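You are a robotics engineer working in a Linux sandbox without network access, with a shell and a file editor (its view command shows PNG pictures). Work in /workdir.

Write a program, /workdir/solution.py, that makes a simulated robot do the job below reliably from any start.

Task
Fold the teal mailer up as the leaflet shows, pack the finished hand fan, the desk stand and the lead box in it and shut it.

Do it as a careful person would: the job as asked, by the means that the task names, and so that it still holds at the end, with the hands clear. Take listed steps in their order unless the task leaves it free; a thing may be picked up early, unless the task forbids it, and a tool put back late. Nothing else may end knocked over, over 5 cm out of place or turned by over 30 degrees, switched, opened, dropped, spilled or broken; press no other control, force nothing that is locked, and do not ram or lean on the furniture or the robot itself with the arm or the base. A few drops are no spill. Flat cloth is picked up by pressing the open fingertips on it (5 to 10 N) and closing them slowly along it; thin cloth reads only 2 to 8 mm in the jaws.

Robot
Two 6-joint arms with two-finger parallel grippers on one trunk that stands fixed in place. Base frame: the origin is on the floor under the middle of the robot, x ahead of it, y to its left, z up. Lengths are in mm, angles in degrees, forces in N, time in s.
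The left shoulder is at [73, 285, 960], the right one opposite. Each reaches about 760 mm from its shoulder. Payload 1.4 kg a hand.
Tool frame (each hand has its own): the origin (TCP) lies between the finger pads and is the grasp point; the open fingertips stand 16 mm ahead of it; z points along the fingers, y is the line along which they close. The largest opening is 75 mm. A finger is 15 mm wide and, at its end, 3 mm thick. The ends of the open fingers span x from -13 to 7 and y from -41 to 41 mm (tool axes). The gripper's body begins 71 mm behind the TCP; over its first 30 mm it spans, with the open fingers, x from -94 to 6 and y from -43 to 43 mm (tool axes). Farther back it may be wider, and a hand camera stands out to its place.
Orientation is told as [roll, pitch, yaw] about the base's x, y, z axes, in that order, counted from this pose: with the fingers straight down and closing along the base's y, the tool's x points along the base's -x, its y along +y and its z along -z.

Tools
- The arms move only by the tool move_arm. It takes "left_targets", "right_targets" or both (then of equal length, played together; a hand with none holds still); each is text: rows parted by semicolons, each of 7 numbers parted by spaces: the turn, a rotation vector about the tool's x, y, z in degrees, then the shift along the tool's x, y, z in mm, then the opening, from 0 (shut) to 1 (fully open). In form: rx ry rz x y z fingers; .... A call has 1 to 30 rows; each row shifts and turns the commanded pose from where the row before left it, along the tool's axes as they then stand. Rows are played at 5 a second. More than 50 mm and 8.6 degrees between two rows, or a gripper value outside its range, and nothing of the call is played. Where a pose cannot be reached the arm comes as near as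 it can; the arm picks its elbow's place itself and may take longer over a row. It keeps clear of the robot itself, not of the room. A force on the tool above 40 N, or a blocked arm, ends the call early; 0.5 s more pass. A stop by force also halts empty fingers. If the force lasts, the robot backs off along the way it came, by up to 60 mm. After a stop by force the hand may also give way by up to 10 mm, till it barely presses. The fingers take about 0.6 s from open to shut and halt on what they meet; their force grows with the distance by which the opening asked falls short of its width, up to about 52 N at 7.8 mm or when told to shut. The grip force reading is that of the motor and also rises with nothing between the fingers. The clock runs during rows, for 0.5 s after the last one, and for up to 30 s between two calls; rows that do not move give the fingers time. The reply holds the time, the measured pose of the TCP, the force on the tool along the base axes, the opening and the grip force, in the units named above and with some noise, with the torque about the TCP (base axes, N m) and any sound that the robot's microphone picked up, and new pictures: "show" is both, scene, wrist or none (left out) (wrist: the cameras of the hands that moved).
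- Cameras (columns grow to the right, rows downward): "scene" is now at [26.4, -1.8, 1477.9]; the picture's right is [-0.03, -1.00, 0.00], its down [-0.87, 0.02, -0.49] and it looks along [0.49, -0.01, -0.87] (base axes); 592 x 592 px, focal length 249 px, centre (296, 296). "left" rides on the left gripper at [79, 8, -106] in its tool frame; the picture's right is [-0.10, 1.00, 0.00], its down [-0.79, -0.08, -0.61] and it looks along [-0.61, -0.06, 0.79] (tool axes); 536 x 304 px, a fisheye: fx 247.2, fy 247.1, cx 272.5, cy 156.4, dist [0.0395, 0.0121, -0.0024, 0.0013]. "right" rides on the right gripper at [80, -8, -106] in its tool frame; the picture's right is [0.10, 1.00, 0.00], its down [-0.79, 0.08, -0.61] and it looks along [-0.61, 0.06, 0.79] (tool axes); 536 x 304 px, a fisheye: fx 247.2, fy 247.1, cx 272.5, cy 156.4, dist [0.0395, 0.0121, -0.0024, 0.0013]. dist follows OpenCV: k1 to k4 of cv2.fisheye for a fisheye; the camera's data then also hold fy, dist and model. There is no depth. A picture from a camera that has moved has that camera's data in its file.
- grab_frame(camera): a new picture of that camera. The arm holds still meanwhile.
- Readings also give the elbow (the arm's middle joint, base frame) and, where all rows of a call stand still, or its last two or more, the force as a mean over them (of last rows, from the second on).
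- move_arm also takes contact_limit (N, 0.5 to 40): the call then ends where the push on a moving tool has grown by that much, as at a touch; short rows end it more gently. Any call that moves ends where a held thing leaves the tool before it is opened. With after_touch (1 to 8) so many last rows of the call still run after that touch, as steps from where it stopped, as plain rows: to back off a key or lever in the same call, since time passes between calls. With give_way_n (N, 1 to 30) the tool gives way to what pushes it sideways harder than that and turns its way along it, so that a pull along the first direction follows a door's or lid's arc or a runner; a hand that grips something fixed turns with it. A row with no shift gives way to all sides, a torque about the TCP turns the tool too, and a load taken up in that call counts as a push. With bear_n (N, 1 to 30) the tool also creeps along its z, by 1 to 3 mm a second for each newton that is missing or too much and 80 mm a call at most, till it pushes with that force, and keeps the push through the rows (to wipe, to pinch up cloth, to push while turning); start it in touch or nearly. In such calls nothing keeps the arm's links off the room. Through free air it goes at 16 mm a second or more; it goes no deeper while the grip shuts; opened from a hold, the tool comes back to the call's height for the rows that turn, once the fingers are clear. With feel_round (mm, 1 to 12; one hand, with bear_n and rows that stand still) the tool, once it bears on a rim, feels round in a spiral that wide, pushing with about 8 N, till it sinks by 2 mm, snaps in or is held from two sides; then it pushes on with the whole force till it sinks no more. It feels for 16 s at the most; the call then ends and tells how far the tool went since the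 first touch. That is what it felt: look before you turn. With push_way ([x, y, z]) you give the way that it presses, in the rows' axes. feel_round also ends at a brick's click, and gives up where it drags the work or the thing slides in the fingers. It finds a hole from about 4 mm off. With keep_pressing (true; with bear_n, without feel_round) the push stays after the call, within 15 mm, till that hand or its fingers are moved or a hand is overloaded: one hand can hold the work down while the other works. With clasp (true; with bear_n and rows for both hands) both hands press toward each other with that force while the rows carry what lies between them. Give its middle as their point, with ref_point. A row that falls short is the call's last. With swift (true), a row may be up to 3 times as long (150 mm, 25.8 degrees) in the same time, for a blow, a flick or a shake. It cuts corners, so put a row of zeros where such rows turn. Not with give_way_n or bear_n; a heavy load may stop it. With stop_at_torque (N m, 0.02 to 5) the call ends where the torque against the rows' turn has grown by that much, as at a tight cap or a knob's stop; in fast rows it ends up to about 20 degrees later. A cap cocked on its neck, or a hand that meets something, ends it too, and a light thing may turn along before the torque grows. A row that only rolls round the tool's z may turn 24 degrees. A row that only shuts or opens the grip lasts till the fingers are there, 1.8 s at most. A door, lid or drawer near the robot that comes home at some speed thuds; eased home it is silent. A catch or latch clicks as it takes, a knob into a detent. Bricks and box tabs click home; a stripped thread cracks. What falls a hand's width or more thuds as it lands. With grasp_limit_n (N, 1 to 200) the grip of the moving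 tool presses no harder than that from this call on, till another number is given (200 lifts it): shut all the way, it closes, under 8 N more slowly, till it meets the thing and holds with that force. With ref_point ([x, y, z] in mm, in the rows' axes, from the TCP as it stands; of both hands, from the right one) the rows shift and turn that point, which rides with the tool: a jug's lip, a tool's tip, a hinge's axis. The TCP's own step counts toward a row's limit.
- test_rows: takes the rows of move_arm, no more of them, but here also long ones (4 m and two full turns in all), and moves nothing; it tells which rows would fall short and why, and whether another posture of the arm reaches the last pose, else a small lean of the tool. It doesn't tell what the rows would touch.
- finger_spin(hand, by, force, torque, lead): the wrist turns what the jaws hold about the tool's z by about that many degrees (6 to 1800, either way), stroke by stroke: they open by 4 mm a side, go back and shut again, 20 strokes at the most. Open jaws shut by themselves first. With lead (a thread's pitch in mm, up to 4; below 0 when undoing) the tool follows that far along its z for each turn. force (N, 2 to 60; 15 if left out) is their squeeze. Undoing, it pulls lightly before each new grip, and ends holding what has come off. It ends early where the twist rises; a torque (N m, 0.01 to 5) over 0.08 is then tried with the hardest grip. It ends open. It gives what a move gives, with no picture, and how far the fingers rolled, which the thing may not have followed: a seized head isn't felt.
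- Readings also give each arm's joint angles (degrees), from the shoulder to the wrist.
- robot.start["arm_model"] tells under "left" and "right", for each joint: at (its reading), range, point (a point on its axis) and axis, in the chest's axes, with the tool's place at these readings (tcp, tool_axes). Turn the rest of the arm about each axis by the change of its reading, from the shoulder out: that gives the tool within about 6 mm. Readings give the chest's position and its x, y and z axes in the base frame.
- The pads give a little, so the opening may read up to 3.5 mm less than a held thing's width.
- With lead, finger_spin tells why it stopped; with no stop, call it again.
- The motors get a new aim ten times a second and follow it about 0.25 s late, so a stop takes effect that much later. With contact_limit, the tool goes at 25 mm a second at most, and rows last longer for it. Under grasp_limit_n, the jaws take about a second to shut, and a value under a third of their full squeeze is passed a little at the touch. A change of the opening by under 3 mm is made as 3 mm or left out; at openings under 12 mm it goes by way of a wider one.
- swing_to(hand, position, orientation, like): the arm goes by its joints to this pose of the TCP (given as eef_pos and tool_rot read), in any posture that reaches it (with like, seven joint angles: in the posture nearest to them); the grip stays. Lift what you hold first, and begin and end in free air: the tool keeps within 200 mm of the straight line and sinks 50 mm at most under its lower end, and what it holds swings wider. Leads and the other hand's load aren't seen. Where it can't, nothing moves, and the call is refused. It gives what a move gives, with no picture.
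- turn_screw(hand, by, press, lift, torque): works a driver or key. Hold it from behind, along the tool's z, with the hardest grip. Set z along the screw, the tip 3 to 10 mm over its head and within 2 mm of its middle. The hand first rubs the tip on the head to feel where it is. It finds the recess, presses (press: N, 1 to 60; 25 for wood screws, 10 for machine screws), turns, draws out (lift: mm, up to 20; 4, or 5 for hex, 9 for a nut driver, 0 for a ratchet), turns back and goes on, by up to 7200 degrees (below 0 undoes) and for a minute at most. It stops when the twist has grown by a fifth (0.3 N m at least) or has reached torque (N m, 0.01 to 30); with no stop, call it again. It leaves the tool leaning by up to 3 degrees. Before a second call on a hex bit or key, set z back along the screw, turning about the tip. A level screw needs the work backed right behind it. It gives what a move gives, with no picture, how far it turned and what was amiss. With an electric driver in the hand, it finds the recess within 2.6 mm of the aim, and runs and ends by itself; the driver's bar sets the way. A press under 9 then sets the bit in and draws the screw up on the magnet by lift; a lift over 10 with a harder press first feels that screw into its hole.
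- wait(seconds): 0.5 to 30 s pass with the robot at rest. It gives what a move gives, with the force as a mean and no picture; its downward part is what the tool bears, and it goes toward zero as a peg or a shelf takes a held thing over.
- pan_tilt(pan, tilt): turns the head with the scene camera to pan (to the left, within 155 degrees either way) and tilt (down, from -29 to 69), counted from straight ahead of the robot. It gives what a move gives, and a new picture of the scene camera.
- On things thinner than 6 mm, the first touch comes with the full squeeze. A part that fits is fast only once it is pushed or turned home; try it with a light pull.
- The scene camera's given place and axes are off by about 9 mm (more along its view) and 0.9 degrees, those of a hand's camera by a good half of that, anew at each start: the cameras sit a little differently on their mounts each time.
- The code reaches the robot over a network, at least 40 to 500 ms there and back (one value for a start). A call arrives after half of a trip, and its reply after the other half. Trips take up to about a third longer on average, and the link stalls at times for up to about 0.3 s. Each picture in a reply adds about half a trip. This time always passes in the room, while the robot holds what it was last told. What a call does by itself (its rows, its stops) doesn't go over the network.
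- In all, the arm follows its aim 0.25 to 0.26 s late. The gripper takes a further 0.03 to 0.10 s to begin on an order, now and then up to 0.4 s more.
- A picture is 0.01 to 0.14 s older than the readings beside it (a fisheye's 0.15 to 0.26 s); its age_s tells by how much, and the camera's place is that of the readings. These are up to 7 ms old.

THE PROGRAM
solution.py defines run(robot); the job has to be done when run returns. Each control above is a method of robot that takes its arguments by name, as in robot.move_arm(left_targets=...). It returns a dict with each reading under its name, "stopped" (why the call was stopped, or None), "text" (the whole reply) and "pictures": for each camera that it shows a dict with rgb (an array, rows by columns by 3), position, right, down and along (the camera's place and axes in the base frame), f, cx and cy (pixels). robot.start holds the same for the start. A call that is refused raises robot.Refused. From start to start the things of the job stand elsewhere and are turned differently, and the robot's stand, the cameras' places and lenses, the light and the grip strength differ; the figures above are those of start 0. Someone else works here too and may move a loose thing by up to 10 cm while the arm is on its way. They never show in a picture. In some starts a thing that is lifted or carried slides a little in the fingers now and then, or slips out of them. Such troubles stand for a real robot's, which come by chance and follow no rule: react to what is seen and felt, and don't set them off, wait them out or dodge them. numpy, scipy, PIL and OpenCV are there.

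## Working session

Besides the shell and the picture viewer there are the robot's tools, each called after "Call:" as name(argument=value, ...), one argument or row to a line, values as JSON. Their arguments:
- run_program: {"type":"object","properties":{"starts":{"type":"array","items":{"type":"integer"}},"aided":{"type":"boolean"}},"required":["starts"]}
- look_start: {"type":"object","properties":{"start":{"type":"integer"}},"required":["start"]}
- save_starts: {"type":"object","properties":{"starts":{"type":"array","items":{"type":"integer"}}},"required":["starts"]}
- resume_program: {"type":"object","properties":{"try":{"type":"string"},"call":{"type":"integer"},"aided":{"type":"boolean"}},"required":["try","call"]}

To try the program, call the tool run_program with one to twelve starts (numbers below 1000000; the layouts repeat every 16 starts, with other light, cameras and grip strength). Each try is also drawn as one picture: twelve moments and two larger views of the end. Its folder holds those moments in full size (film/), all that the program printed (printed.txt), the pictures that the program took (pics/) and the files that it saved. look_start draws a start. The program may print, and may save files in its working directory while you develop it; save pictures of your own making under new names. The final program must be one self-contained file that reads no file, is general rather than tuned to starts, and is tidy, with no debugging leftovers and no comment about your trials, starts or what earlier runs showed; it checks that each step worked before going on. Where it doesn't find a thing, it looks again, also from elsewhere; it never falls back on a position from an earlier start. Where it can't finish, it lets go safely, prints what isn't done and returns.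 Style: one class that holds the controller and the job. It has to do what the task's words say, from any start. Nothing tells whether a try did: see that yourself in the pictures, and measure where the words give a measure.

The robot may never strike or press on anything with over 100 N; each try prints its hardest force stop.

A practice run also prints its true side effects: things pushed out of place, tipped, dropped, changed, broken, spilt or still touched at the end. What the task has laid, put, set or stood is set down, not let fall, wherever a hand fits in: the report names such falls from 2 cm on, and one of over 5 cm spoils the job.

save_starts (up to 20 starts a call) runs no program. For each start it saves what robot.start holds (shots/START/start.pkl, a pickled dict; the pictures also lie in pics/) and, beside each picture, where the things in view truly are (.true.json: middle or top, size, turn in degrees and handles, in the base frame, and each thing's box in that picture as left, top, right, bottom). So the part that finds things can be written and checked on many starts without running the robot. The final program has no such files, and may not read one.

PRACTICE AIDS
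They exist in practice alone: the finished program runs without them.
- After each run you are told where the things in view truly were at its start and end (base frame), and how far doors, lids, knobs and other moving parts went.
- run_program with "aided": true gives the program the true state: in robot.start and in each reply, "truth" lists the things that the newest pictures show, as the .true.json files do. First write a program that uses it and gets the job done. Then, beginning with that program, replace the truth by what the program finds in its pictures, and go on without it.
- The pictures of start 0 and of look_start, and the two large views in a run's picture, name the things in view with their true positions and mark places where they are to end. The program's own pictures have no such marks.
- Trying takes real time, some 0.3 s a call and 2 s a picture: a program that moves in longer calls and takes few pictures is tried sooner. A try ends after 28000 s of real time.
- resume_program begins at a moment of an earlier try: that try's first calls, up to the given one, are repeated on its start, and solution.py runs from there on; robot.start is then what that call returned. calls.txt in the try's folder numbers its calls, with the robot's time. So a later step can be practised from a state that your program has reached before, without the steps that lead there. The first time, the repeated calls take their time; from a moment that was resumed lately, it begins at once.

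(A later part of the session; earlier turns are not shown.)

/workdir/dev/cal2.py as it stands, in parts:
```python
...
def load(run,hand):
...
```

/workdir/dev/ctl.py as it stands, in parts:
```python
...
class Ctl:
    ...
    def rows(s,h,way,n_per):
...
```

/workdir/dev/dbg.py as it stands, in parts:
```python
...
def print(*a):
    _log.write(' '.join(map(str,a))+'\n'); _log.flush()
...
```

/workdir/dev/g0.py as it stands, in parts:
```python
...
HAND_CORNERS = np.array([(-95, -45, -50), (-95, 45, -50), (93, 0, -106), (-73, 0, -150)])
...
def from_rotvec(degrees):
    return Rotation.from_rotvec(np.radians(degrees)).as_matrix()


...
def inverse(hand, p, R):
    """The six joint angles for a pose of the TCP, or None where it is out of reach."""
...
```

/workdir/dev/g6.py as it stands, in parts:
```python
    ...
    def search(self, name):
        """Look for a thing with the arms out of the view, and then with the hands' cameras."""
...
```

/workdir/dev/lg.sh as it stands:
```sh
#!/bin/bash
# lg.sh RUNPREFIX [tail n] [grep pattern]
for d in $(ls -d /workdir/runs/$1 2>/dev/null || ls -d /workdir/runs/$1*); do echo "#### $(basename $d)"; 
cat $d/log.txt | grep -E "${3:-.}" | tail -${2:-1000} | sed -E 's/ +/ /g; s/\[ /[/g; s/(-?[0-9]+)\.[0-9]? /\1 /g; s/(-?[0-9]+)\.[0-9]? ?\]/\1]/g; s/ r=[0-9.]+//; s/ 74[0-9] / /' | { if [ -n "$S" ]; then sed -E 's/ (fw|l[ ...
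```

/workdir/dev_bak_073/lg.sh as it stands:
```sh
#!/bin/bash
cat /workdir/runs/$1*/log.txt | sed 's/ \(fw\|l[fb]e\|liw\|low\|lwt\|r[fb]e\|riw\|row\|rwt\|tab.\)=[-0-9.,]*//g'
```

```bash
cd /workdir; S=1 W=170 dev/lg.sh '079_start*' 1000 'bw |held|back:|wing again|half up|slid|^  locate.*back=' | grep -v '^  #' | awk '/####/{n=0} {n++; if(n<=24) print}' | cut -c1-165 | sed -E 's/ F=\[[^]]*\]//; s/ o=[0-9.]+//' | head -150
```

```text
#### 079_start1
[104 165s] slid: l [4 205 110] e=[3 -1 0] | box 385 49 6 0 
[114 176s] slid: l [-3 200 110] e=[3 -1 0] | box 382 54 3 0 
[147 236s] bw 64: r [121 -129 130] e=[7 -7 -4] | box 372 53 -2 3 bw=42 l=13 rwing=32 
 locate[150] d= [1 0] -0 q 0 0.05 back=18-2 lid=0+1 right_wing=32+2
[155 247s] wing again: r [190 -113 47] e=[-1 0 -0] | box 383 53 1 0 bw=17 rwing=34 
[157 249s] bw 42: r [156 -114 99] e=[-4 -0 2 ] | box 378 52 0 2 bw=36 l=6 rwing=26 
[159 252s] bw 66: r [112 -115 125] e=[-2 -0 -1] | box 375 52 -1 1 bw=56 l=9 rwing=15 
[161 254s] bw 90: r [57 -116 137 ] e=[-6 -0 -0] | box 375 52 -1 0 l=8 
[163 258s] held: r [55 -116 137] e=[-7 -0 -0] | box 375 52 -1 0 l=7 
[165 261s] back: r [148 -117 108] e=[-2 -3 1] | box 375 52 -1 2 bw=42 rwing=25 
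 locate[168] d= [1 0] -0 q 0 0.04 back=39-2 lid=1+2 right_wing=17+4
[173 270s] wing again: r [149 -116 78 ] e=[-2 -1 -0] | box 375 52 -1 0 bw=39 rwing=22 
[175 273s] bw 82: r [71 -118 114] e=[-6 -1 -2] | box 370 52 -3 0 bw=78 l=2 rwing=6 
[177 277s] bw 124: r [-19 -116 90] e=[-19 -0 -8] | box 370 52 -3 0 l=-8 rwing=-8 
[179 280s] bw 160: r [-48 -116 54] e=[-6 -0 4] | box 370 52 -3 0 rwing=-12 
[181 285s] held: r [-51 -116 51] e=[-9 -0 1] | box 370 52 -3 0 rwing=-13 
[183 289s] back: r [62 -114 125] e=[-1 2 7 ] | box 371 52 -3 2 bw=88 
 locate[184] d= [3 1 ] 0 q 0.89 0.05 back=88-1 lid=1+2
 locate[188] d= [3 0] 0 q 0.94 0.05 floor=33+0 back=69+1
 locate[198] d= [2 2] -0 q 0.72 0.04 back=73+1 right_wing=4+3
#### 079_start10
[100 149s] slid: l [-25 198 110] e=[3 1 0] | box 386 99 -4 0 
[133 209s] bw 64: r [113 -123 140] e=[-1 -0 5] | box 373 103 753 -8 5 bw=46 l=13 rwing=29 
 locate[136] d= [1 0] -0 q 0.93 0.03 back=20-3 lid=0+3 right_wing=32+1
[141 220s] wing again: r [191 -111 57] e=[0 1 6 ] | box 385 101 -5 1 bw=20 rwing=32 
[143 222s] bw 42: r [158 -110 107] e=[-2 3 10] | box 382 101 -6 3 bw=39 l=5 rwing=24 
[145 224s] bw 66: r [111 -114 134] e=[-4 0 6] | box 378 101 -7 2 bw=59 l=8 rwing=14 
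[147 227s] bw 90: r [52 -115 142] e=[-11 0 4] | box 378 101 -7 0 l=7 rwing=-2 
[149 230s] held: r [48 -115 142] e=[-14 -0 4] | box 378 101 -7 0 l=6 rwing=-4 
[151 233s] back: r [149 -114 115] e=[-0 0 8] | box 378 101 -7 2 bw=44 l=2 rwing=24 
 locate[154] d= [1 -0] -0 q 0.92 0.03 back=41-2 lid=1+3 right_wing=16+4
[159 242s] wing again: r [149 -112 85] e=[-0 3 4] | box 378 101 -7 0 bw=41 rwing=19 
[161 246s] bw 82: r [69 -114 121] e=[-8 1 4] | box 374 101 -8 0 rwing=4 
[163 249s] bw 124: r [-26 -114 91] e=[-26 2 -7] | box 374 101 -8 0 l=-9 rwing=-10 
[165 252s] bw 160: r [-51 -113 65] e=[-1 -1 -4] | box 374 101 -8 0 rwing=-15 
[167 257s] held: r [-54 -114 61 ] e=[-3 -2 -9] | box 374 101 -8 0 rwing=-16 
[169 261s] back: r [55 -107 87] e=[-7 9 -30] | box 407 103 -1 0 l=-64 
 locate[170] d= [3 -0] 0 q 0 0.04 back=41+102 lid=-64+9
 locate[174] d= [1 8] -1 q 0.94 0 floor=5+0 back=152-161
#### 079_start12
[78 122s] slid: l [10 195 107] e=[2 -3 -2] | box 387 -45 6 0 
[88 134s] slid: l [-4 198 110] e=[3 -1 0] | box 384 -44 2 0 
[121 194s] bw 64: l [121 126 137] e=[7 4 2] | box 369 -46 753 6 5 bw=36 lwing=31 l=21 
 locate[124] d= [1 -0] -0 q 0.92 0.04 back=14+1 lid=8-3 left_wing=31+0
[129 204s] wing again: l [194 114 47 ] e=[2 0 -0] | box 381 -45 3 0 bw=12 lwing=32 l=7 
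[131 206s] bw 42: l [161 113 100] e=[1 -0 3] | box 378 -44 4 2 bw=30 lwing=26 l=14 
[133 209s] bw 66: l [114 115 129] e=[-1 0 2] | box 374 -44 5 2 bw=50 lwing=15 l=19 
[135 212s] bw 90: l [55 118 139] e=[-8 2 2] | box 374 -44 5 0 l=18 
[137 215s] held: l [51 118 139] e=[-11 3 2] | box 374 -44 5 0 lwing=-2 l=17 
[139 218s] back: l [151 118 109] e=[1 3 3 ] | box 374 -45 5 2 bw=37 lwing=25 l=9 
 locate[142] d= [0 -0] 0 q 0.91 0.04 back=37+2 lid=8-6 left_wing=15+6
[147 227s] wing again: l [151 117 78] e=[0 1 -1] | box 374 -44 5 0 bw=34 lwing=22 l=7 
[149 230s] bw 82: l [75 119 115] e=[-2 3 -1] | box 371 -45 6 0 lwing=7 l=10 
[151 234s] bw 124: l [-17 119 91] e=[-17 2 -7] | box 371 -45 6 0 lwing=-7 
[153 236s] bw 160: l [-43 119 65] e=[-1 1 -4] | box 371 -45 6 0 lwing=-13 
[155 242s] held: l [-46 119 61] e=[-4 1 -8] | box 371 -45 6 0 lwing=-14 
[157 243s] back: l [-47 118 59] e=[-2 1 -4] | box 371 -45 6 0 lwing=-13 
 locate[158] d= [0 0] 0 q 0.43 0.21 back=34+76 lid=10-12
 locate[162] d= [-2 -4] -0 q 0.93 0.09 floor=2+4 back=149-159
#### 079_start14
[92 149s] slid: l [99 194 111] e=[0 0 1] | box 327 -47 5 0 
[103 163s] slid: l [0 198 108 ] e=[4 -2 -2 ] | box 327 -46 3 0 
[136 225s] bw 64: l [117 122 140] e=[3 0 6] | box 317 -50 751 6 4 bw=42 lwing=31 l=17 
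 locate[139] d= [2 -0] 0 q 0.91 0.03 back=17-0 lid=17-14 left_wing=31-0
[144 236s] wing again: l [179 113 48] e=[-2 -0 0] | box 324 -49 4 0 bw=15 lwing=31 l=5 
[146 239s] bw 42: l [149 113 94] e=[-3 -0 4 ] | box 321 -49 5 2 bw=33 lwing=25 l=10 
[148 241s] bw 66: l [108 116 117] e=[-2 1 -1] | box 317 -50 6 1 bw=52 lwing=16 l=14 
[150 244s] bw 90: l [60 116 130] e=[-2 1 3] | box 315 -51 7 0 l=12 
[152 248s] held: l [59 117 130] e=[-3 1 3] | box 315 -51 7 0 l=12 
[154 251s] back: l [140 116 101] e=[-3 1 1] | box 316 -50 6 2 bw=38 lwing=24 l=8 
 locate[157] d= [1 0] 0 q 0.93 0.03 back=37+0 lid=6-2 left_wing=16+2
[158 255s] half up: l [144 163 120 ] e=[-5 1 -5] | box 315 -51 6 0 lwing=16 l=6 
[169 274s] slid: l [-1 199 109 ] e=[1 -1 -1 ] | box 376 -45 2 0 lwing=16 
 locate[176] d= [3 -0] 0 q 0.87 0.03 back=34+1 lid=6-3 left_wing=16+1
[181 294s] wing again: l [154 115 71] e=[-1 -0 -1] | box 377 -45 2 0 bw=32 lwing=17 l=5 
[183 298s] bw 76: l [84 117 114] e=[-5 0 -1] | box 372 -44 4 0 bw=69 lwing=10 l=7 
[185 301s] bw 118: l [-5 116 102] e=[-15 0 -2] | box 370 -45 4 1 lwing=-7 l=4 
[187 305s] bw 160: l [-52 115 56] e=[-11 -1 6] | box 370 -44 4 0 lwing=-14 
[189 311s] held: l [-55 115 53] e=[-14 -0 3] | box 370 -45 4 0 lwing=-14 
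[191 314s] back: l [59 113 125] e=[-3 -2 7] | box 371 -45 4 2 l=2 
 locate[192] d= [4 0] -0 q 0.91 0.04 back=69+17 lid=2+2
 locate[196] d= [3 1] -0 q 0.91 0.04 floor=33+1 back=68+0
 locate[206] d= [3 0] 0 q 0 0.03 back=72+1 left_wing=3+2
#### 079_start2
[82 147s] slid: l [44 190 109] e=[5 -1 -0] | box 332 -39 5 0 
[93 162s] slid: l [-3 195 111] e=[4 -2 1] | box 330 -42 3 0 
[126 229s] bw 64: l [123 123 143] e=[9 1 9] | box 317 -44 6 3 bw=42 lwing=32 l=16 
 locate[129] d= [1 -1] 0 q 0.91 0.04 back=17-2 lid=4-0 left_wing=31+0
[134 242s] wing again: l [182 111 47] e=[0 -2 0] | box 325 -42 4 0 bw=14 lwing=32 l=4 
[136 245s] bw 42: l [151 110 93] e=[-2 -3 2] | box 324 -42 5 2 bw=34 lwing=25 l=9 
[138 248s] bw 66: l [109 115 116] e=[-1 -0 -2] | box 320 -41 6 1 bw=54 lwing=16 l=13 
[140 251s] bw 90: l [59 117 127] e=[-3 1 -0] | box 316 -42 7 0 l=10 
[142 255s] held: l [58 117 127] e=[-5 1 -0] | box 315 -42 8 0 l=10 
[144 258s] back: l [143 115 101] e=[-0 0 1] | box 319 -42 6 2 bw=39 lwing=24 l=7 
 locate[147] d= [0 -1] 0 q 0.93 0.03 back=38+0 lid=5-1 left_wing=16+3
[148 263s] half up: l [144 160 122] e=[-1 -1 -3] | box 319 -42 6 0 lwing=16 l=5 
[158 282s] slid: l [0 193 110] e=[3 -4 0] | box 377 -43 1 0 lwing=15 
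 locate[165] d= [1 -1] 0 q 0.87 0.03 back=35+0 lid=5-3 left_wing=15+4
[170 304s] wing again: l [162 113 82] e=[7 -1 8] | box 377 -41 2 0 bw=30 lwing=19 l=9 
[172 309s] bw 76: l [89 117 123] e=[0 1 8] | box 372 -41 3 0 bw=64 lwing=10 l=13 
[174 313s] bw 118: l [18 117 114] e=[7 0 9] | box 372 -41 3 0 lwing=-5 l=43 
[176 316s] bw 160: l [-24 117 73] e=[17 1 24 ] | box 372 -41 3 0 lwing=-11 
[178 322s] held: l [-24 117 73 ] e=[17 1 23] | box 372 -41 3 0 lwing=-11 
[180 326s] back: l [79 115 128] e=[16 -1 10] | box 371 -41 4 1 l=35 
 locate[181] d= [2 -0] -0 q 0.91 0.04 back=64-1 lid=35-2
[183 332s] bw 100: l [51 116 122] e=[7 -0 5] | box 364 -42 6 0 lwing=-2 l=41 
[185 335s] bw 130: l [1 116 101] e=[11 0 9] | box 364 -42 6 0 lwing=-7 l=57 
#### 079_start3
[103 150s] slid: l [-29 194 112] e=[4 -1 2] | box 371 59 -7 0 
[113 162s] slid: l [-16 196 111] e=[5 -2 1] | box 376 56 -4 0 
[146 222s] bw 64: r [121 -125 138] e=[7 -2 3] | box 363 60 752 -8 4 bw=41 l=15 rwing=31 
 locate[149] d= [2 0] -0 q 0.91 0.03 back=17-1 lid=3-1 right_wing=31+1
[154 232s] wing again: r [195 -113 51] e=[5 0 2] | box 372 58 -5 0 bw=16 l=3 rwing=32 
[156 235s] bw 42: r [161 -113 101] e=[1 0 4] | box 369 58 -6 2 bw=34 l=9 rwing=26 
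[158 238s] bw 66: r [116 -115 130] e=[1 0 4] | box 367 58 -7 1 bw=54 l=13 rwing=16 
[160 240s] bw 90: r [58 -116 141] e=[-5 -0 5] | box 367 58 -7 0 l=13 
[162 244s] held: r [55 -115 141] e=[-8 -0 5] | box 367 58 -7 0 l=12 
[164 247s] back: r [154 -115 111] e=[4 -1 5] | box 367 58 -7 1 bw=41 l=5 rwing=26 
 locate[167] d= [1 -0] 0 q 0 0.03 back=38+0 lid=4+0 right_wing=16+5
[172 256s] wing again: r [149 -115 78] e=[-0 0 -2 ] | box 367 58 -6 0 bw=36 l=6 rwing=22 
[174 259s] bw 82: r [73 -116 116] e=[-4 -0 -1] | box 364 58 -8 0 l=5 rwing=6 
[176 263s] bw 124: r [-20 -116 89] e=[-20 -0 -9] | box 364 58 -8 0 l=-8 rwing=-8 
[178 265s] bw 160: r [-41 -115 67] e=[-1 -1 -4] | box 364 58 -8 0 rwing=-13 
[180 271s] held: r [-43 -115 65] e=[-3 -2 -6] | box 364 58 -8 0 rwing=-13 
[182 274s] back: r [37 -114 87] e=[-25 2 -30] | box 378 59 -4 0 l=-66 
 locate[183] d= [2 -0] -0 q 0 0.04 back=36+105 lid=-66+7
 locate[187] d= [-1 1] 0 q 0.92 0.07 floor=0+4 back=144-158
#### 079_start5
[75 114s] slid: l [-1 206 110] e=[3 0 0] | box 385 40 2 0 
[108 175s] bw 64: r [119 -124 141] e=[4 -2 6] | box 371 40 751 -2 4 bw=43 l=16 rwing=29 
 locate[111] d= [1 0] -0 q 0.92 0.04 back=18-0 lid=4-1 right_wing=31+1
[116 185s] wing again: r [195 -112 51] e=[5 1 -0] | box 380 38 1 0 bw=16 l=3 rwing=32 
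[118 188s] bw 42: r [159 -111 100] e=[-1 2 3] | box 376 37 0 2 bw=34 l=9 rwing=25 
[120 191s] bw 66: r [113 -113 129] e=[-2 1 1] | box 372 37 -2 2 bw=54 l=13 rwing=14 
[122 193s] bw 90: r [60 -115 141] e=[-2 0 3] | box 372 37 -2 0 l=13 
[124 197s] held: r [59 -114 141] e=[-3 0 3] | box 372 37 -2 0 l=12 
[126 200s] back: r [150 -117 106] e=[-0 -2 -0] | box 372 37 -2 1 bw=39 l=6 rwing=25 
 locate[129] d= [1 0] -0 q 0.92 0.03 back=37-0 lid=4-2 right_wing=16+5
[134 209s] wing again: r [150 -114 73] e=[-1 1 -5 ] | box 372 37 -2 0 bw=34 l=5 rwing=21 
[136 213s] bw 82: r [74 -116 113] e=[-3 0 -4 ] | box 367 38 -3 0 l=6 rwing=6 
[138 217s] bw 124: r [-18 -114 91] e=[-18 2 -7] | box 364 38 -4 0 l=-3 rwing=-9 
[140 220s] bw 160: r [-50 -113 56] e=[-8 2 6] | box 364 38 -4 0 rwing=-14 
[142 225s] held: r [-52 -113 53 ] e=[-10 2 3 ] | box 364 38 -4 0 rwing=-15 
[144 229s] back: r [61 -113 123 ] e=[-2 3 4] | box 365 38 -4 2 l=2 
 locate[145] d= [2 0] 0 q 0 0.04 back=86-1 lid=2+2
 locate[149] d= [1 0] 0 q 0.95 0.04 floor=33+1 back=69+0
 locate[159] d= [2 1] -0 q 0.72 0.04 back=73+1 right_wing=3+4
[406 576s] held: l [90 59 177] e=[3 1 -2] | box 427 -23 2 0 bw=84 l=-15 rwing=3 tf=117
[421 606s] held: l [30 85 142] e=[-8 -13 -3] | box 427 -22 2 0 lwing=123 rwing=108 tf=68
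```

```bash
cd /workdir; cat > dev/short.py <<'E'
import pickle,glob,re,sys
exec(open('/workdir/dev/g0.py').read())
np.set_printoptions(precision=0,suppress=True,linewidth=200)
for d in sorted(glob.glob('/workdir/runs/0[67]*')):
    try: rec=pickle.load(open(d+'/rec.pkl','rb'))['rec']
    except Exception: continue
    for r in rec:
        t=r['r']['text']
        m=re.search(r'(left|right) hand out of reach.*?\(row (\d+): (.*?); short by ([\d.]+) mm and ([\d.]+)',t)
        if m and 'body' in m[3]:
            h=m[1]; rows=[np.array(x.split(),float) for x in r['args'][h+'_targets'].split(';')]
            p,R=r['cmd'][h]; k=int(m[2])
            for row in rows[:k-1:-1] if k<len(rows) else []:
                R=R@from_rotvec(-row[:3]); p=p-R@row[3:6]
            row=rows[k-1]; f=min(1,float(m[4])/np.linalg.norm(row[3:6]))
            R0=R@from_rotvec(-row[:3]); p=p-f*R0@row[3:6]; R=R@from_rotvec(-f*row[:3])
            q=inverse(h,p,R); w=p-166.3*R[:,2]-44*R[:,0]
            c=p+HAND_CORNERS@R.T; i=c[:,0].argmin()
            print(d[-11:],r['n'],h[0],'row',round(np.linalg.norm(row[3:6])),round(np.linalg.norm(row[:3]),1),'short',m[4],m[5],'p',p,'q',q,'w',w,'corner',i,c[i])
E
python3 dev/short.py | tail -30
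```

```text
/074_start6 125 r row 18 0.9 short 18.0 1.0 p [ 222. -356.  878.] q [-18. -16. 141.  47.  88. -11.] w [ 244. -360. 1048.] corner 2 [ 117. -343.  970.]
/074_start6 126 r row 29 1.0 short 29.0 1.0 p [ 228. -356.  878.] q [-18. -16. 141.  46.  88. -10.] w [ 245. -359. 1049.] corner 2 [ 120. -342.  968.]
/074_start6 129 r row 22 0.9 short 23.0 1.0 p [ 228. -355.  878.] q [-18. -16. 141.  46.  88. -10.] w [ 245. -359. 1049.] corner 2 [ 120. -341.  968.]
/074_start6 133 r row 29 2.4 short 14.0 1.0 p [ 228. -356.  878.] q [-18. -16. 141.  46.  88. -10.] w [ 244. -359. 1049.] corner 2 [ 120. -341.  968.]
/074_start6 135 r row 19 0.8 short 19.0 1.0 p [ 221. -356.  882.] q [-18. -17. 141.  48.  88. -11.] w [ 241. -359. 1052.] corner 2 [ 115. -343.  974.]
/074_start6 136 r row 30 0.9 short 32.0 1.0 p [ 227. -357.  881.] q [-18. -17. 141.  47.  88. -10.] w [ 243. -359. 1052.] corner 2 [ 119. -342.  971.]
/074_start6 139 r row 23 0.8 short 23.0 1.0 p [ 227. -356.  881.] q [-18. -17. 141.  47.  88. -10.] w [ 243. -359. 1052.] corner 2 [ 119. -342.  971.]
/074_start6 143 r row 29 2.4 short 13.0 1.0 p [ 228. -355.  877.] q [-18. -16. 141.  46.  88.  -9.] w [ 244. -359. 1048.] corner 2 [ 120. -341.  967.]
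/074_start6 145 r row 18 0.9 short 19.0 1.0 p [ 224. -354.  877.] q [-17. -15. 141.  47.  88. -10.] w [ 245. -358. 1048.] corner 2 [ 118. -342.  970.]
/074_start6 146 r row 29 1.0 short 29.0 1.0 p [ 229. -354.  877.] q [-17. -16. 141.  46.  88.  -9.] w [ 245. -357. 1048.] corner 2 [ 121. -339.  966.]
/074_start6 149 r row 25 0.9 short 25.0 1.0 p [ 229. -354.  877.] q [-17. -16. 141.  45.  88.  -9.] w [ 245. -357. 1048.] corner 2 [ 121. -339.  966.]
/076_start3 160 r row 8 0.0 short 6.0 0.0 p [269. -27. 770.] q [ 47.  27. 125.  15.  90.  54.] w [283. -61. 938.] corner 2 [160. -31. 859.]
/076_start3 161 r row 10 0.7 short 10.0 1.0 p [274. -26. 776.] q [ 47.  26. 124.  15.  91.  54.] w [286. -61. 944.] corner 2 [163. -32. 863.]
/076_start3 163 r row 12 1.1 short 13.0 1.0 p [274. -26. 776.] q [ 47.  26. 124.  15.  91.  54.] w [286. -61. 944.] corner 2 [164. -31. 863.]
/076_start3 165 r row 25 2.0 short 25.0 2.0 p [274. -26. 776.] q [ 47.  26. 124.  15.  91.  54.] w [286. -61. 944.] corner 2 [164. -31. 863.]
077_start14 80 l row 18 3.4 short 9.0 2.0 p [216. 282. 910.] q [  6. -27. 140.  55.  86. -15.] w [ 222.  283. 1082.] corner 2 [110. 325. 993.]
077_start14 81 l row 24 2.7 short 24.0 3.0 p [217. 286. 913.] q [  5. -27. 139.  56.  86. -16.] w [ 224.  285. 1084.] corner 2 [111. 328. 996.]
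077_start14 82 l row 12 1.0 short 12.0 1.0 p [217. 286. 912.] q [  5. -27. 139.  56.  86. -16.] w [ 224.  285. 1084.] corner 2 [112. 328. 996.]
077_start14 83 l row 8 0.5 short 8.0 0.0 p [217. 286. 912.] q [  5. -27. 139.  56.  86. -16.] w [ 224.  285. 1084.] corner 2 [111. 328. 996.]
077_start14 84 l row 14 0.7 short 14.0 1.0 p [217. 286. 912.] q [  5. -27. 139.  56.  86. -16.] w [ 224.  285. 1084.] corner 2 [111. 328. 996.]
077_start14 85 l row 17 4.0 short 17.0 4.0 p [217. 285. 912.] q [  5. -27. 140.  55.  86. -16.] w [ 224.  284. 1084.] corner 2 [111. 328. 995.]
077_start14 87 r row 6 2.4 short 6.0 2.0 p [ 265. -149.  753.] q [ 35.  15. 150.  -6.  86.  -8.] w [ 253. -164.  924.] corner 2 [ 176. -236.  818.]
/079_start1 190 l row 11 0.1 short 11.0 0.0 p [229. 111. 864.] q [ 59. -32. 172. -12.  96. -40.] w [134. 178. 990.] corner 3 [135. 145. 997.]
/079_start1 325 l row 10 1.8 short 4.0 1.0 p [291. 158. 746.] q [ 31.  24. 137.   8.  97.  32.] w [297. 158. 918.] corner 2 [177. 155. 828.]
/079_start1 326 l row 5 2.2 short 5.0 2.0 p [325. 136. 770.] q [ 31.  20. 135.   6.  97.  32.] w [310. 148. 941.] corner 2 [201. 139. 839.]
079_start10 164 r row 9 2.6 short 4.0 1.0 p [269. -57. 734.] q [ 45.  40. 162. -68.  68. -74.] w [ 206. -154.  862.] corner 1 [163. -54. 782.]
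079_start12 152 l row 4 2.2 short 5.0 2.0 p [262. 106. 759.] q [ 28.  35. 171. -70.  49. -78.] w [209. 220. 876.] corner 0 [161. 109. 817.]
079_start12 156 l row 12 3.4 short 7.0 2.0 p [310.  83. 814.] q [ 27.  35. 169. -87.  48. -77.] w [230. 213. 893.] corner 0 [198.  93. 842.]
/079_start2 198 l row 28 6.5 short 7.0 2.0 p [260. 115. 745.] q [ 26.  37. 170. -68.  48. -75.] w [213. 226. 868.] corner 0 [165. 112. 814.]
/079_start3 177 r row 26 6.5 short 26.0 6.0 p [269. -86. 771.] q [ 35.  37. 171. -79.  56. -76.] w [ 203. -201.  880.] corner 1 [162. -90. 817.]
```

```bash
cd /workdir; for s in 5 14 7; do W=250 dev/lg.sh 079_start$s 1000 'squeezed|pressed|relaxed|handed|click|MARK fold_sides' | sed -E 's/ e=\[[^]]*\]//; s/ (l|r)(fe|be|wing)=[-0-9]*//g' | cut -c1-175 | head -17; done
```

```text
#### 079_start5
[226 337s] squeezed: r [-25 -110 22] F=[0 2 3] o=8 | box 367 48 1 0 bw=86 fw=89 riw=113 row=90 rwt=67 tabr=107.1,2.1
 # 228 heard: click, click
[229 341s] pressed 13 2: r [-31 -114 2] F=[0 3 20] o=9 | box 367 47 0 0 bw=87 fw=89 riw=95 row=90 rwt=85 tabr=107.1,0.0
[231 343s] relaxed: r [-26 -110 6] F=[-2 -0 8] o=8 | box 367 47 0 0 bw=87 fw=89 riw=95 row=90 rwt=85 tabr=107.2,0.0
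[234 346s] handed over: r [-25 -110 4] F=[-3 -2 8] o=8 | box 367 47 1 0 bw=87 fw=89 riw=95 row=90 rwt=85 tabr=107.2,0.0
[281 401s] squeezed: l [-25 109 24] F=[-0 -3 2] o=8 | box 371 45 -1 0 fw=89 liw=110 low=90 lwt=70 riw=95 row=90 rwt=86 tabl=107.1,1 tabr=107.2,-0.0
 # 283 heard: click, click
[284 404s] pressed 13 2: l [-28 111 16] F=[1 -3 16] o=9 | box 371 45 -1 0 fw=89 liw=100 low=90 lwt=80 riw=95 row=90 rwt=86 tabl=107.0,0 tabr=107.2,-0.0
[286 406s] relaxed: l [-25 108 18] F=[-0 -2 8 ] o=8 | box 371 45 -1 0 fw=89 liw=100 low=90 lwt=80 riw=95 row=90 rwt=86 tabl=107.0,0 tabr=107.2,-0.0
[290 414s] pressed: r [-20 -103 39] F=[1 4 7] o=0 | box 370 44 -2 0 liw=96 low=90 lwt=84 riw=95 row=90 rwt=85 tabl=105.8,0 tabr=105.9,0.2
== MARK fold_sides call 293 t 420.0
[459 666s] pressed 3: l [-33 11 129] F=[-0 6 38 ] o=9 | box 341 43 55 0 bw=91 fw=90 liw=96 low=90 lwt=83 l=-7 riw=96 rwt=83 tf=172 tabl=105.8,0 tabr=105.8,0.3
[462 673s] pressed 9: l [-30 9 136] F=[0 -0 2] o=9 | box 341 43 55 0 bw=91 fw=90 liw=96 low=90 lwt=83 l=-7 riw=96 rwt=83 tf=172 tabl=105.8,0 tabr=105.8,0.3
#### 079_start14
[275 431s] squeezed: l [-27 110 24] F=[1 -2 4] o=8 | box 373 -48 0 0 bw=85 fw=89 liw=114 low=90 lwt=66 tabl=107.2,2.3
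 # 277 heard: click, click
[278 434s] pressed 13 2: l [-31 112 16] F=[0 -2 18] o=9 | box 373 -47 0 0 bw=87 fw=89 liw=100 low=90 lwt=80 tabl=107.2,0.7
[280 437s] relaxed: l [-27 110 21 ] F=[-1 0 9] o=8 | box 373 -47 0 0 bw=87 fw=89 liw=100 low=90 lwt=80 tabl=107.2,0.7
[283 440s] handed over: l [-27 112 19] F=[-0 -0 2] o=8 | box 372 -47 -1 0 fw=89 liw=100 low=90 lwt=80 tabl=107.2,0.7
[330 500s] squeezed: r [-21 -108 26] F=[-0 2 5] o=8 | box 374 -41 1 0 fw=89 liw=100 low=90 lwt=81 riw=113 row=90 rwt=67 tabl=107.0,0 tabr=107.1,2.1
[333 503s] pressed 13 0: r [-21 -110 22] F=[1 2 16 ] o=9 | box 374 -41 1 0 fw=89 liw=100 low=90 lwt=81 riw=104 row=90 rwt=76 tabl=107.2,0 tabr=107.0,1.1
[335 505s] pressed 9 0: r [-21 -110 20] F=[2 3 15] o=9 | box 374 -41 1 0 fw=89 liw=100 low=90 lwt=81 riw=102 row=90 rwt=79 tabl=107.2,0 tabr=107.1,0.8
 # 336 heard: click, click
[337 506s] pressed 7 2: r [-26 -110 13] F=[3 3 7] o=10 | box 373 -43 0 0 fw=89 liw=100 low=90 lwt=81 riw=99 row=90 rwt=81 tabl=107.2,0 tabr=107.0,0.6
[339 508s] relaxed: r [-28 -111 14] F=[-0 0 9] o=8 | box 372 -43 0 0 fw=89 liw=100 low=90 lwt=81 riw=99 row=90 rwt=81 tabl=107.2,0 tabr=107.1,0.6
[343 516s] pressed: r [-14 -109 65] F=[-0 0 24 ] o=0 | box 374 -44 1 0 liw=86 low=90 lwt=94 riw=87 row=90 rwt=94 tabl=107.1,-1 tabr=107.1,-1.0
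== MARK fold_sides call 346 t 521.9
#### 079_start7
[242 463s] squeezed: r [-26 -109 24] F=[0 2 5] o=8 | box 368 41 -1 0 bw=86 fw=89 riw=114 row=90 rwt=66 tabr=107.2,2.2
 # 244 heard: click, click
[245 468s] pressed 13 2: r [-28 -112 10] F=[0 1 15] o=9 | box 368 41 -1 0 bw=87 fw=89 riw=97 row=90 rwt=84 tabr=107.1,0.3
[247 471s] relaxed: r [-27 -109 10] F=[-0 -0 8 ] o=8 | box 368 41 -1 0 bw=88 fw=89 riw=97 row=90 rwt=84 tabr=107.2,0.3
[250 475s] handed over: r [-27 -110 10] F=[0 -2 15 ] o=8 | box 368 41 -1 0 fw=89 riw=97 row=90 rwt=84 tabr=107.2,0.2
[297 552s] squeezed: l [-23 110 24] F=[2 -2 4] o=8 | box 370 38 -3 0 fw=89 liw=114 low=90 lwt=66 riw=96 row=90 rwt=84 tabl=107.2,2 tabr=107.2,0.1
 # 299 heard: click, click
[300 557s] pressed 13 2: l [-25 112 20] F=[0 -1 20 ] o=9 | box 370 38 -3 0 fw=89 liw=100 low=90 lwt=80 riw=96 row=90 rwt=84 tabl=107.2,0 tabr=107.2,0.1
[302 560s] relaxed: l [-23 110 22] F=[0 -1 6] o=8 | box 370 38 -3 0 fw=89 liw=100 low=90 lwt=80 riw=96 row=90 rwt=84 tabl=107.2,0 tabr=107.2,0.1
[306 569s] pressed: r [-16 -109 66] F=[-1 0 24] o=0 | box 370 38 -3 0 liw=86 low=90 lwt=94 riw=86 row=90 rwt=94 tabl=107.0,-1 tabr=107.1,-1.0
== MARK fold_sides call 309 t 575.5
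```

```bash
cd /workdir; S=1 W=200 dev/lg.sh 079_start5 45 | cut -c1-170
```

```text
#### 079_start5
[385 541s] away: l [-19 -1 107 ] e=[-4 0 0 ] F=[-0 0 -0] o=44 | box 377 -12 0 0 bw=90
 items {' fan': (-19, 19, 56, -88, 22), 'tand': (40, 52, 16, -90, 0), ' box': (43, -34, 14, -90, 0)}
== MARK pack_things call 386 t 543.6
 locate[387] d= [4 0] -1 q 0.67 0.04 
[391 551s] side wall: r [-27 -109 42] e=[2 0 2] F=[-0 0 4] o=8 | box 377 -10 -1 0 bw=90 rwing=3
 locate[394] d= [4 -1] -0 q 0.56 0.04 
[400 566s] flap: l [59 57 215] e=[-2 -0 0] F=[-0 -1 0] o=2 | box 427 -23 2 0 bw=90 rwing=3
[402 568s] flap (-10, 60): l [69 59 203] e=[2 1 -0] F=[-1 -0 2] o=2 | box 427 -23 2 0 bw=86 l=-6 rwing=3 tf=59
[404 571s] flap (-22, 118): l [90 59 177] e=[3 1 -2] F=[-4 -2 3] o=2 | box 427 -23 2 0 bw=84 l=-15 rwing=3 tf=117
[406 576s] held: l [90 59 177] e=[3 1 -2] F=[-4 -2 2] o=2 | box 427 -23 2 0 bw=84 l=-15 rwing=3 tf=117
[408 580s] released: l [37 134 205 ] e=[3 1 -1] F=[0 -0 -1 ] o=34 | box 427 -23 2 0 bw=89 l=-3 rwing=3 tf=68
 locate[411] d= [4 0] -0 q 0.63 0.05 flap=68-2
== MARK flap call 411 t 583.6
 locate[413] d= [4 0] -0 q 0.63 0.05 left_wing=-1+1 right_wing=3+1 lid=-3+3
[417 596s] wings: l [64 126 144] e=[0 1 -1] F=[-1 0 0] o=2 | box 428 -23 2 0 tf=68
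 r [65 -126 150] e=[0 -1 4 ] F=[-1 0 0] o=2.1
[421 606s] held: l [30 85 142] e=[-8 -13 -3] F=[-1 3 0] o=22 | box 427 -22 2 0 lwing=123 rwing=108 tf=68
 r [39 -92 145] e=[-0 6 -0] F=[-1 -4 1] o=22.8
 locate[424] d= [5 -0] -0 q 0.62 0.05 left_wing=69+4 right_wing=60+5 lid=-4+4
== MARK wings call 424 t 611.1
[427 619s] in: l [22 93 150] e=[-7 -9 0] F=[-5 0 -0] o=54 | box 431 -19 0 0 bw=90 lwing=107 l=-4 rwing=105 tf=68
 r [24 -94 156] e=[-5 7 6] F=[-4 -1 -0] o=54.9
[429 621s] 20: l [-6 93 138] e=[-12 -8 3] F=[3 2 0] o=39 | box 411 -17 0 0 lwing=118 l=7 rwing=108 tf=68
 r [-5 -93 143 ] e=[-11 8 8 ] F=[2 -2 0] o=39.3
[431 624s] 42: l [-25 91 114 ] e=[-10 -10 5] F=[1 2 1] o=39 | box 401 -16 0 0 lwing=122 l=23 rwing=109 tf=68
 r [-25 -93 113] e=[-9 8 4] F=[2 -2 0] o=39.3
[434 629s] 66: l [-34 92 72] e=[-9 -2 -1] F=[-0 2 3] o=39 | box 401 -16 0 0 lwing=120 l=53 rwing=104 tf=67
 r [-30 -95 70] e=[-6 -0 -2] F=[0 -2 2] o=39.3
 locate[437] d= [4 0] -0 q 0.58 0.04 left_wing=83+3 right_wing=82+4 lid=24+4 flap=67-1
== MARK wings in call 437 t 637.0
[440 644s] A: l [-40 1 149] e=[-6 1 -3] F=[3 -2 2] o=54 | box 403 -15 0 0 bw=91 lwing=88 l=42 rwing=88 tf=67
[442 647s] rho 11 force 5.0: l [-21 2 117] e=[-12 2 0] F=[-3 0 5] o=51 | box 408 -14 0 0 bw=91 lwing=88 l=52 rwing=88 tf=104
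[444 648s] rho 3 force 8.4: l [-16 4 108] e=[-5 4 -5] F=[-0 -3 4] o=51 | box 408 -14 0 0 bw=91 lwing=88 l=55 rwing=88 tf=114
[446 649s] rho -0 force 9.3: l [-15 5 105] e=[-1 5 -4] F=[-1 -1 3] o=51 | box 410 -13 0 0 bw=91 lwing=88 l=56 rwing=88 tf=118
[448 651s] 62: l [-10 5 95] e=[10 5 2] F=[-1 -2 3] o=51 | box 410 -13 0 0 bw=91 lwing=88 l=57 rwing=88 tf=128
[451 652s] 70: l [-6 5 89] e=[17 4 9] F=[-0 -1 2] o=51 | box 410 -13 0 0 bw=91 lwing=88 l=56 rwing=88 tf=133
 locate[455] d= [74 -61] -66 q 0.31 0.46 lid=-12+82 flap=172-66
[456 661s] off: l [-46 106 166] e=[1 8 -3] F=[3 -0 -1] o=9 | box 336 146 762 61 9 bw=89 lwing=70 l=-13 rwing=63 tf=172
[459 666s] pressed 3: l [-33 11 129] e=[-3 11 61] F=[-0 6 38 ] o=9 | box 341 43 55 0 bw=91 lwing=70 l=-7 rwing=63 tf=172
 # 460 stopped in row 2 (left hand): at 43 N ; 
[462 673s] pressed 9: l [-30 9 136] e=[1 -2 -0] F=[0 -0 2] o=9 | box 341 43 55 0 bw=91 lwing=70 l=-7 rwing=63 tf=172
== MARK shut call 464 t 679.7
[466 685s] end: l [-203 327 201 ] e=[-3 -3 -3 ] F=[2 1 0] o=75 | box 335 246 52 0 bw=89 lwing=70 rwing=62 tf=105
 items {' fan': (-7, 12, 25, -82, 0), 'tand': (39, 56, 16, -89, 0), ' box': (44, -33, 14, -89, 0)}
== MARK end call 466 t 685.3
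```

```bash
cd /workdir; for s in 5 14; do sed -n '/MARK fold_sides/,/MARK pack_things/p' runs/079_start$s/log.txt | sed -E 's/ +/ /g; s/\[ /[/g; s/ (fw|bw|l[fb]e|liw|low|lwt|r[fb]e|riw|row|rwt|tab.|.wing|l)=[-0-9.,]*//g; s/ r=[0-9.]+//' | cut -c1-150 | tail -24; done; grep -i -A12 'side effects\|fell\|fall' runs/079_start5/printed.txt | head -30; ls runs/079_start5
```

```text
[332 471s] away: r [-8.6 40.2 107.4] e=[-0.4 -1.8 1.2] F=[1.8 1.5 0.1] o=44.9 | box 373 10 741 1 0
 items {' fan': (156, 385, 22, -92, 0), 'tand': (40, 48, 16, -90, 0), ' box': (210, -155, 11, -129, 0)}
 spot[335] lead box right [587.5 -143.1 51.5] d= [2.4 -1.6] -0.5 q 0.81 0.05
 spot[338] lead box scene [589. -150.1 55.6] d= [4. -8.6] 3.6 q 0.54 0.21
 spot[340] lead box right [585.4 -142.6 51.3] d= [0.4 -1.1] -0.7 q 0.77 0.03
 spot[342] lead box right [583.6 -143.6 51.8] d= [-1.4 -2.1] -0.2 q 0.76 0.05
[347 494s] shut: r [213.9 -155.8 9.5] e=[6.4 1.6 2.5] F=[-4.8 -0.7 0.4] o=39.1 | box 373 10 741 1 0
 locate[349] d= [4. 0.2] -0.1 q 0.88 0.04 
[355 503s] over: r [9.1 -46.5 65.5] e=[-1.6 -4.5 -0.7] F=[2.1 2.7 -0.1] o=35.1 | box 359 8 741 -6 0
 items {' fan': (121, 405, 22, -85, 0), 'tand': (40, 47, 16, -90, 0), ' box': (27, -52, 60, -84, 26)}
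[359 506s] down: r [39.4 -41.5 20.4] e=[1.6 0.5 2.2] F=[-2.6 -1.9 3.1] o=35.1 | box 376 3 741 1 0
[362 509s] away: r [-6.5 -43.3 108.4] e=[1.7 -1.3 2.3] F=[0.5 0.9 0.5] o=45.1 | box 379 2 741 2 0
 items {' fan': (157, 391, 22, -93, 0), 'tand': (39, 48, 16, -90, 0), ' box': (44, -37, 14, -90, 0)}
 spot[365] hand fan left [523.7 398.4 -91. ] d= [2.7 0.9] 0.0 q 0.76 0.03
 spot[367] hand fan left [522. 399.1 -90.3] d= [1. 1.5] 0.7 q 0.65 0.02
[370 522s] shut: l [153. 383. 6.6] e=[-3.8 -0. -0.4] F=[-4.7 -0.1 1.1] o=41.9 | box 379 2 741 2 0
 locate[372] d= [3.7 1. ] -0.4 q 0.82 0.05 
 # 373 the left forearm leant on something, up to 12 N stopped in row 13 (left hand): the arm was blocked (forearm on something outside); 
[378 531s] over: l [-9. 174.8 95.2] e=[-0. 2.7 1.2] F=[-2.1 1.7 -0.5] o=41.9 | box 380 -10 741 1 0
 items {' fan': (-16, 191, 110, -90, 0), 'tand': (39, 51, 16, -90, 0), ' box': (43, -35, 14, -90, 0)}
[382 538s] down: l [-21.8 8.1 37.5] e=[-4.8 10.1 27.5] F=[0.5 0.7 17.3] o=41.7 | box 382 -12 741 0 0
[385 541s] away: l [-19.9 -1.6 107. ] e=[-4.9 0.4 0. ] F=[-0.3 0.1 -0.9] o=44.7 | box 377 -12 741 0 0
 items {' fan': (-19, 19, 56, -88, 22), 'tand': (40, 52, 16, -90, 0), ' box': (43, -34, 14, -90, 0)}
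== MARK pack_things call 386 t 543.6
[368 551s] down: r [35.7 42.5 17. ] e=[-2. 0.5 -1.1] F=[-1.2 -1.7 1.2] o=37.0 | box 372 -23 741 0 0
[371 554s] away: r [-7.8 39.1 104.6] e=[0.5 -2.9 -1.6] F=[0.3 0.7 0. ] o=45.1 | box 374 -23 741 0 0
 items {' fan': (145, 356, 22, -91, 0), 'tand': (37, 61, 16, -93, 0), ' box': (154, -263, 11, 22, 0)}
 spot[374] lead box right [526.8 -287. 22.2] d= [-0.8 -1. ] 0.2 q 0.81 0.03
 spot[376] lead box right [526.8 -287.2 22.1] d= [-0.8 -1.2] 0.1 q 0.8 0.03
[380 569s] shut: r [153.9 -265.3 7. ] e=[4.2 1.1 -0. ] F=[1.6 -0.6 -0.8] o=39.3 | box 374 -23 741 0 0
 locate[382] d= [4.4 1.8] 0.2 q 0.9 0.05 
[388 580s] over: r [6.8 -47.7 62.7] e=[-3.9 -5.7 -3.4] F=[-2.8 -0.9 -0.2] o=35.2 | box 374 -23 741 0 0
 items {' fan': (145, 356, 22, -91, 0), 'tand': (37, 61, 16, -93, 0), ' box': (4, -49, 67, 89, 26)}
[392 583s] down: r [34.7 -44.2 14.5] e=[-3. -2.2 -3.7] F=[-1.4 -1.7 2. ] o=35.2 | box 374 -23 741 0 0
[395 586s] away: r [-7.5 -45.8 104.8] e=[0.8 -3.8 -1.4] F=[1.1 1.5 0.1] o=45.1 | box 376 -23 741 0 0
 items {' fan': (143, 356, 22, -91, 0), 'tand': (37, 61, 16, -93, 0), ' box': (40, -42, 14, 92, 0)}
 spot[398] hand fan left [518.5 335.6 -90.1] d= [-0.1 2.6] 0.9 q 0.8 0.04
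 spot[400] hand fan left [520.5 334.1 -90.2] d= [1.9 1.1] 0.8 q 0.75 0.02
[405 600s] shut: l [139.5 354.8 6.1] e=[-0.4 -0.2 -0.9] F=[4.5 -0.7 0.3] o=41.7 | box 376 -23 741 0 0
 locate[407] d= [4.6 2.2] 0.6 q 0.82 0.04 
 # 408 the left forearm leant on something, up to 9 N
[413 609s] over: l [-7.3 -1.8 97.5] e=[2.7 0.2 0.5] F=[-0.2 0.4 -2.1] o=41.7 | box 378 -37 741 -2 0
 items {' fan': (-3, 11, 116, -89, 2), 'tand': (36, 67, 16, -92, 0), ' box': (40, -39, 14, 93, 0)}
 # 414 the left forearm leant on something, up to 5 N
[417 614s] down: l [-19.7 1.8 8.7] e=[-2.7 3.8 -1.3] F=[-1.3 1.1 0.2] o=41.7 | box 379 -36 741 -2 0
[420 617s] away: l [-15.4 -1.8 110.7] e=[-0.4 0.2 3.7] F=[-0.2 0.3 -1.4] o=44.7 | box 378 -36 741 -1 0
 items {' fan': (-18, 16, 25, -88, 0), 'tand': (37, 66, 16, -92, 0), ' box': (40, -39, 14, 92, 0)}
== MARK pack_things call 421 t 619.8
calls.txt
film
film.png
log.txt
pics
printed.txt
rec.pkl
solution.py
```

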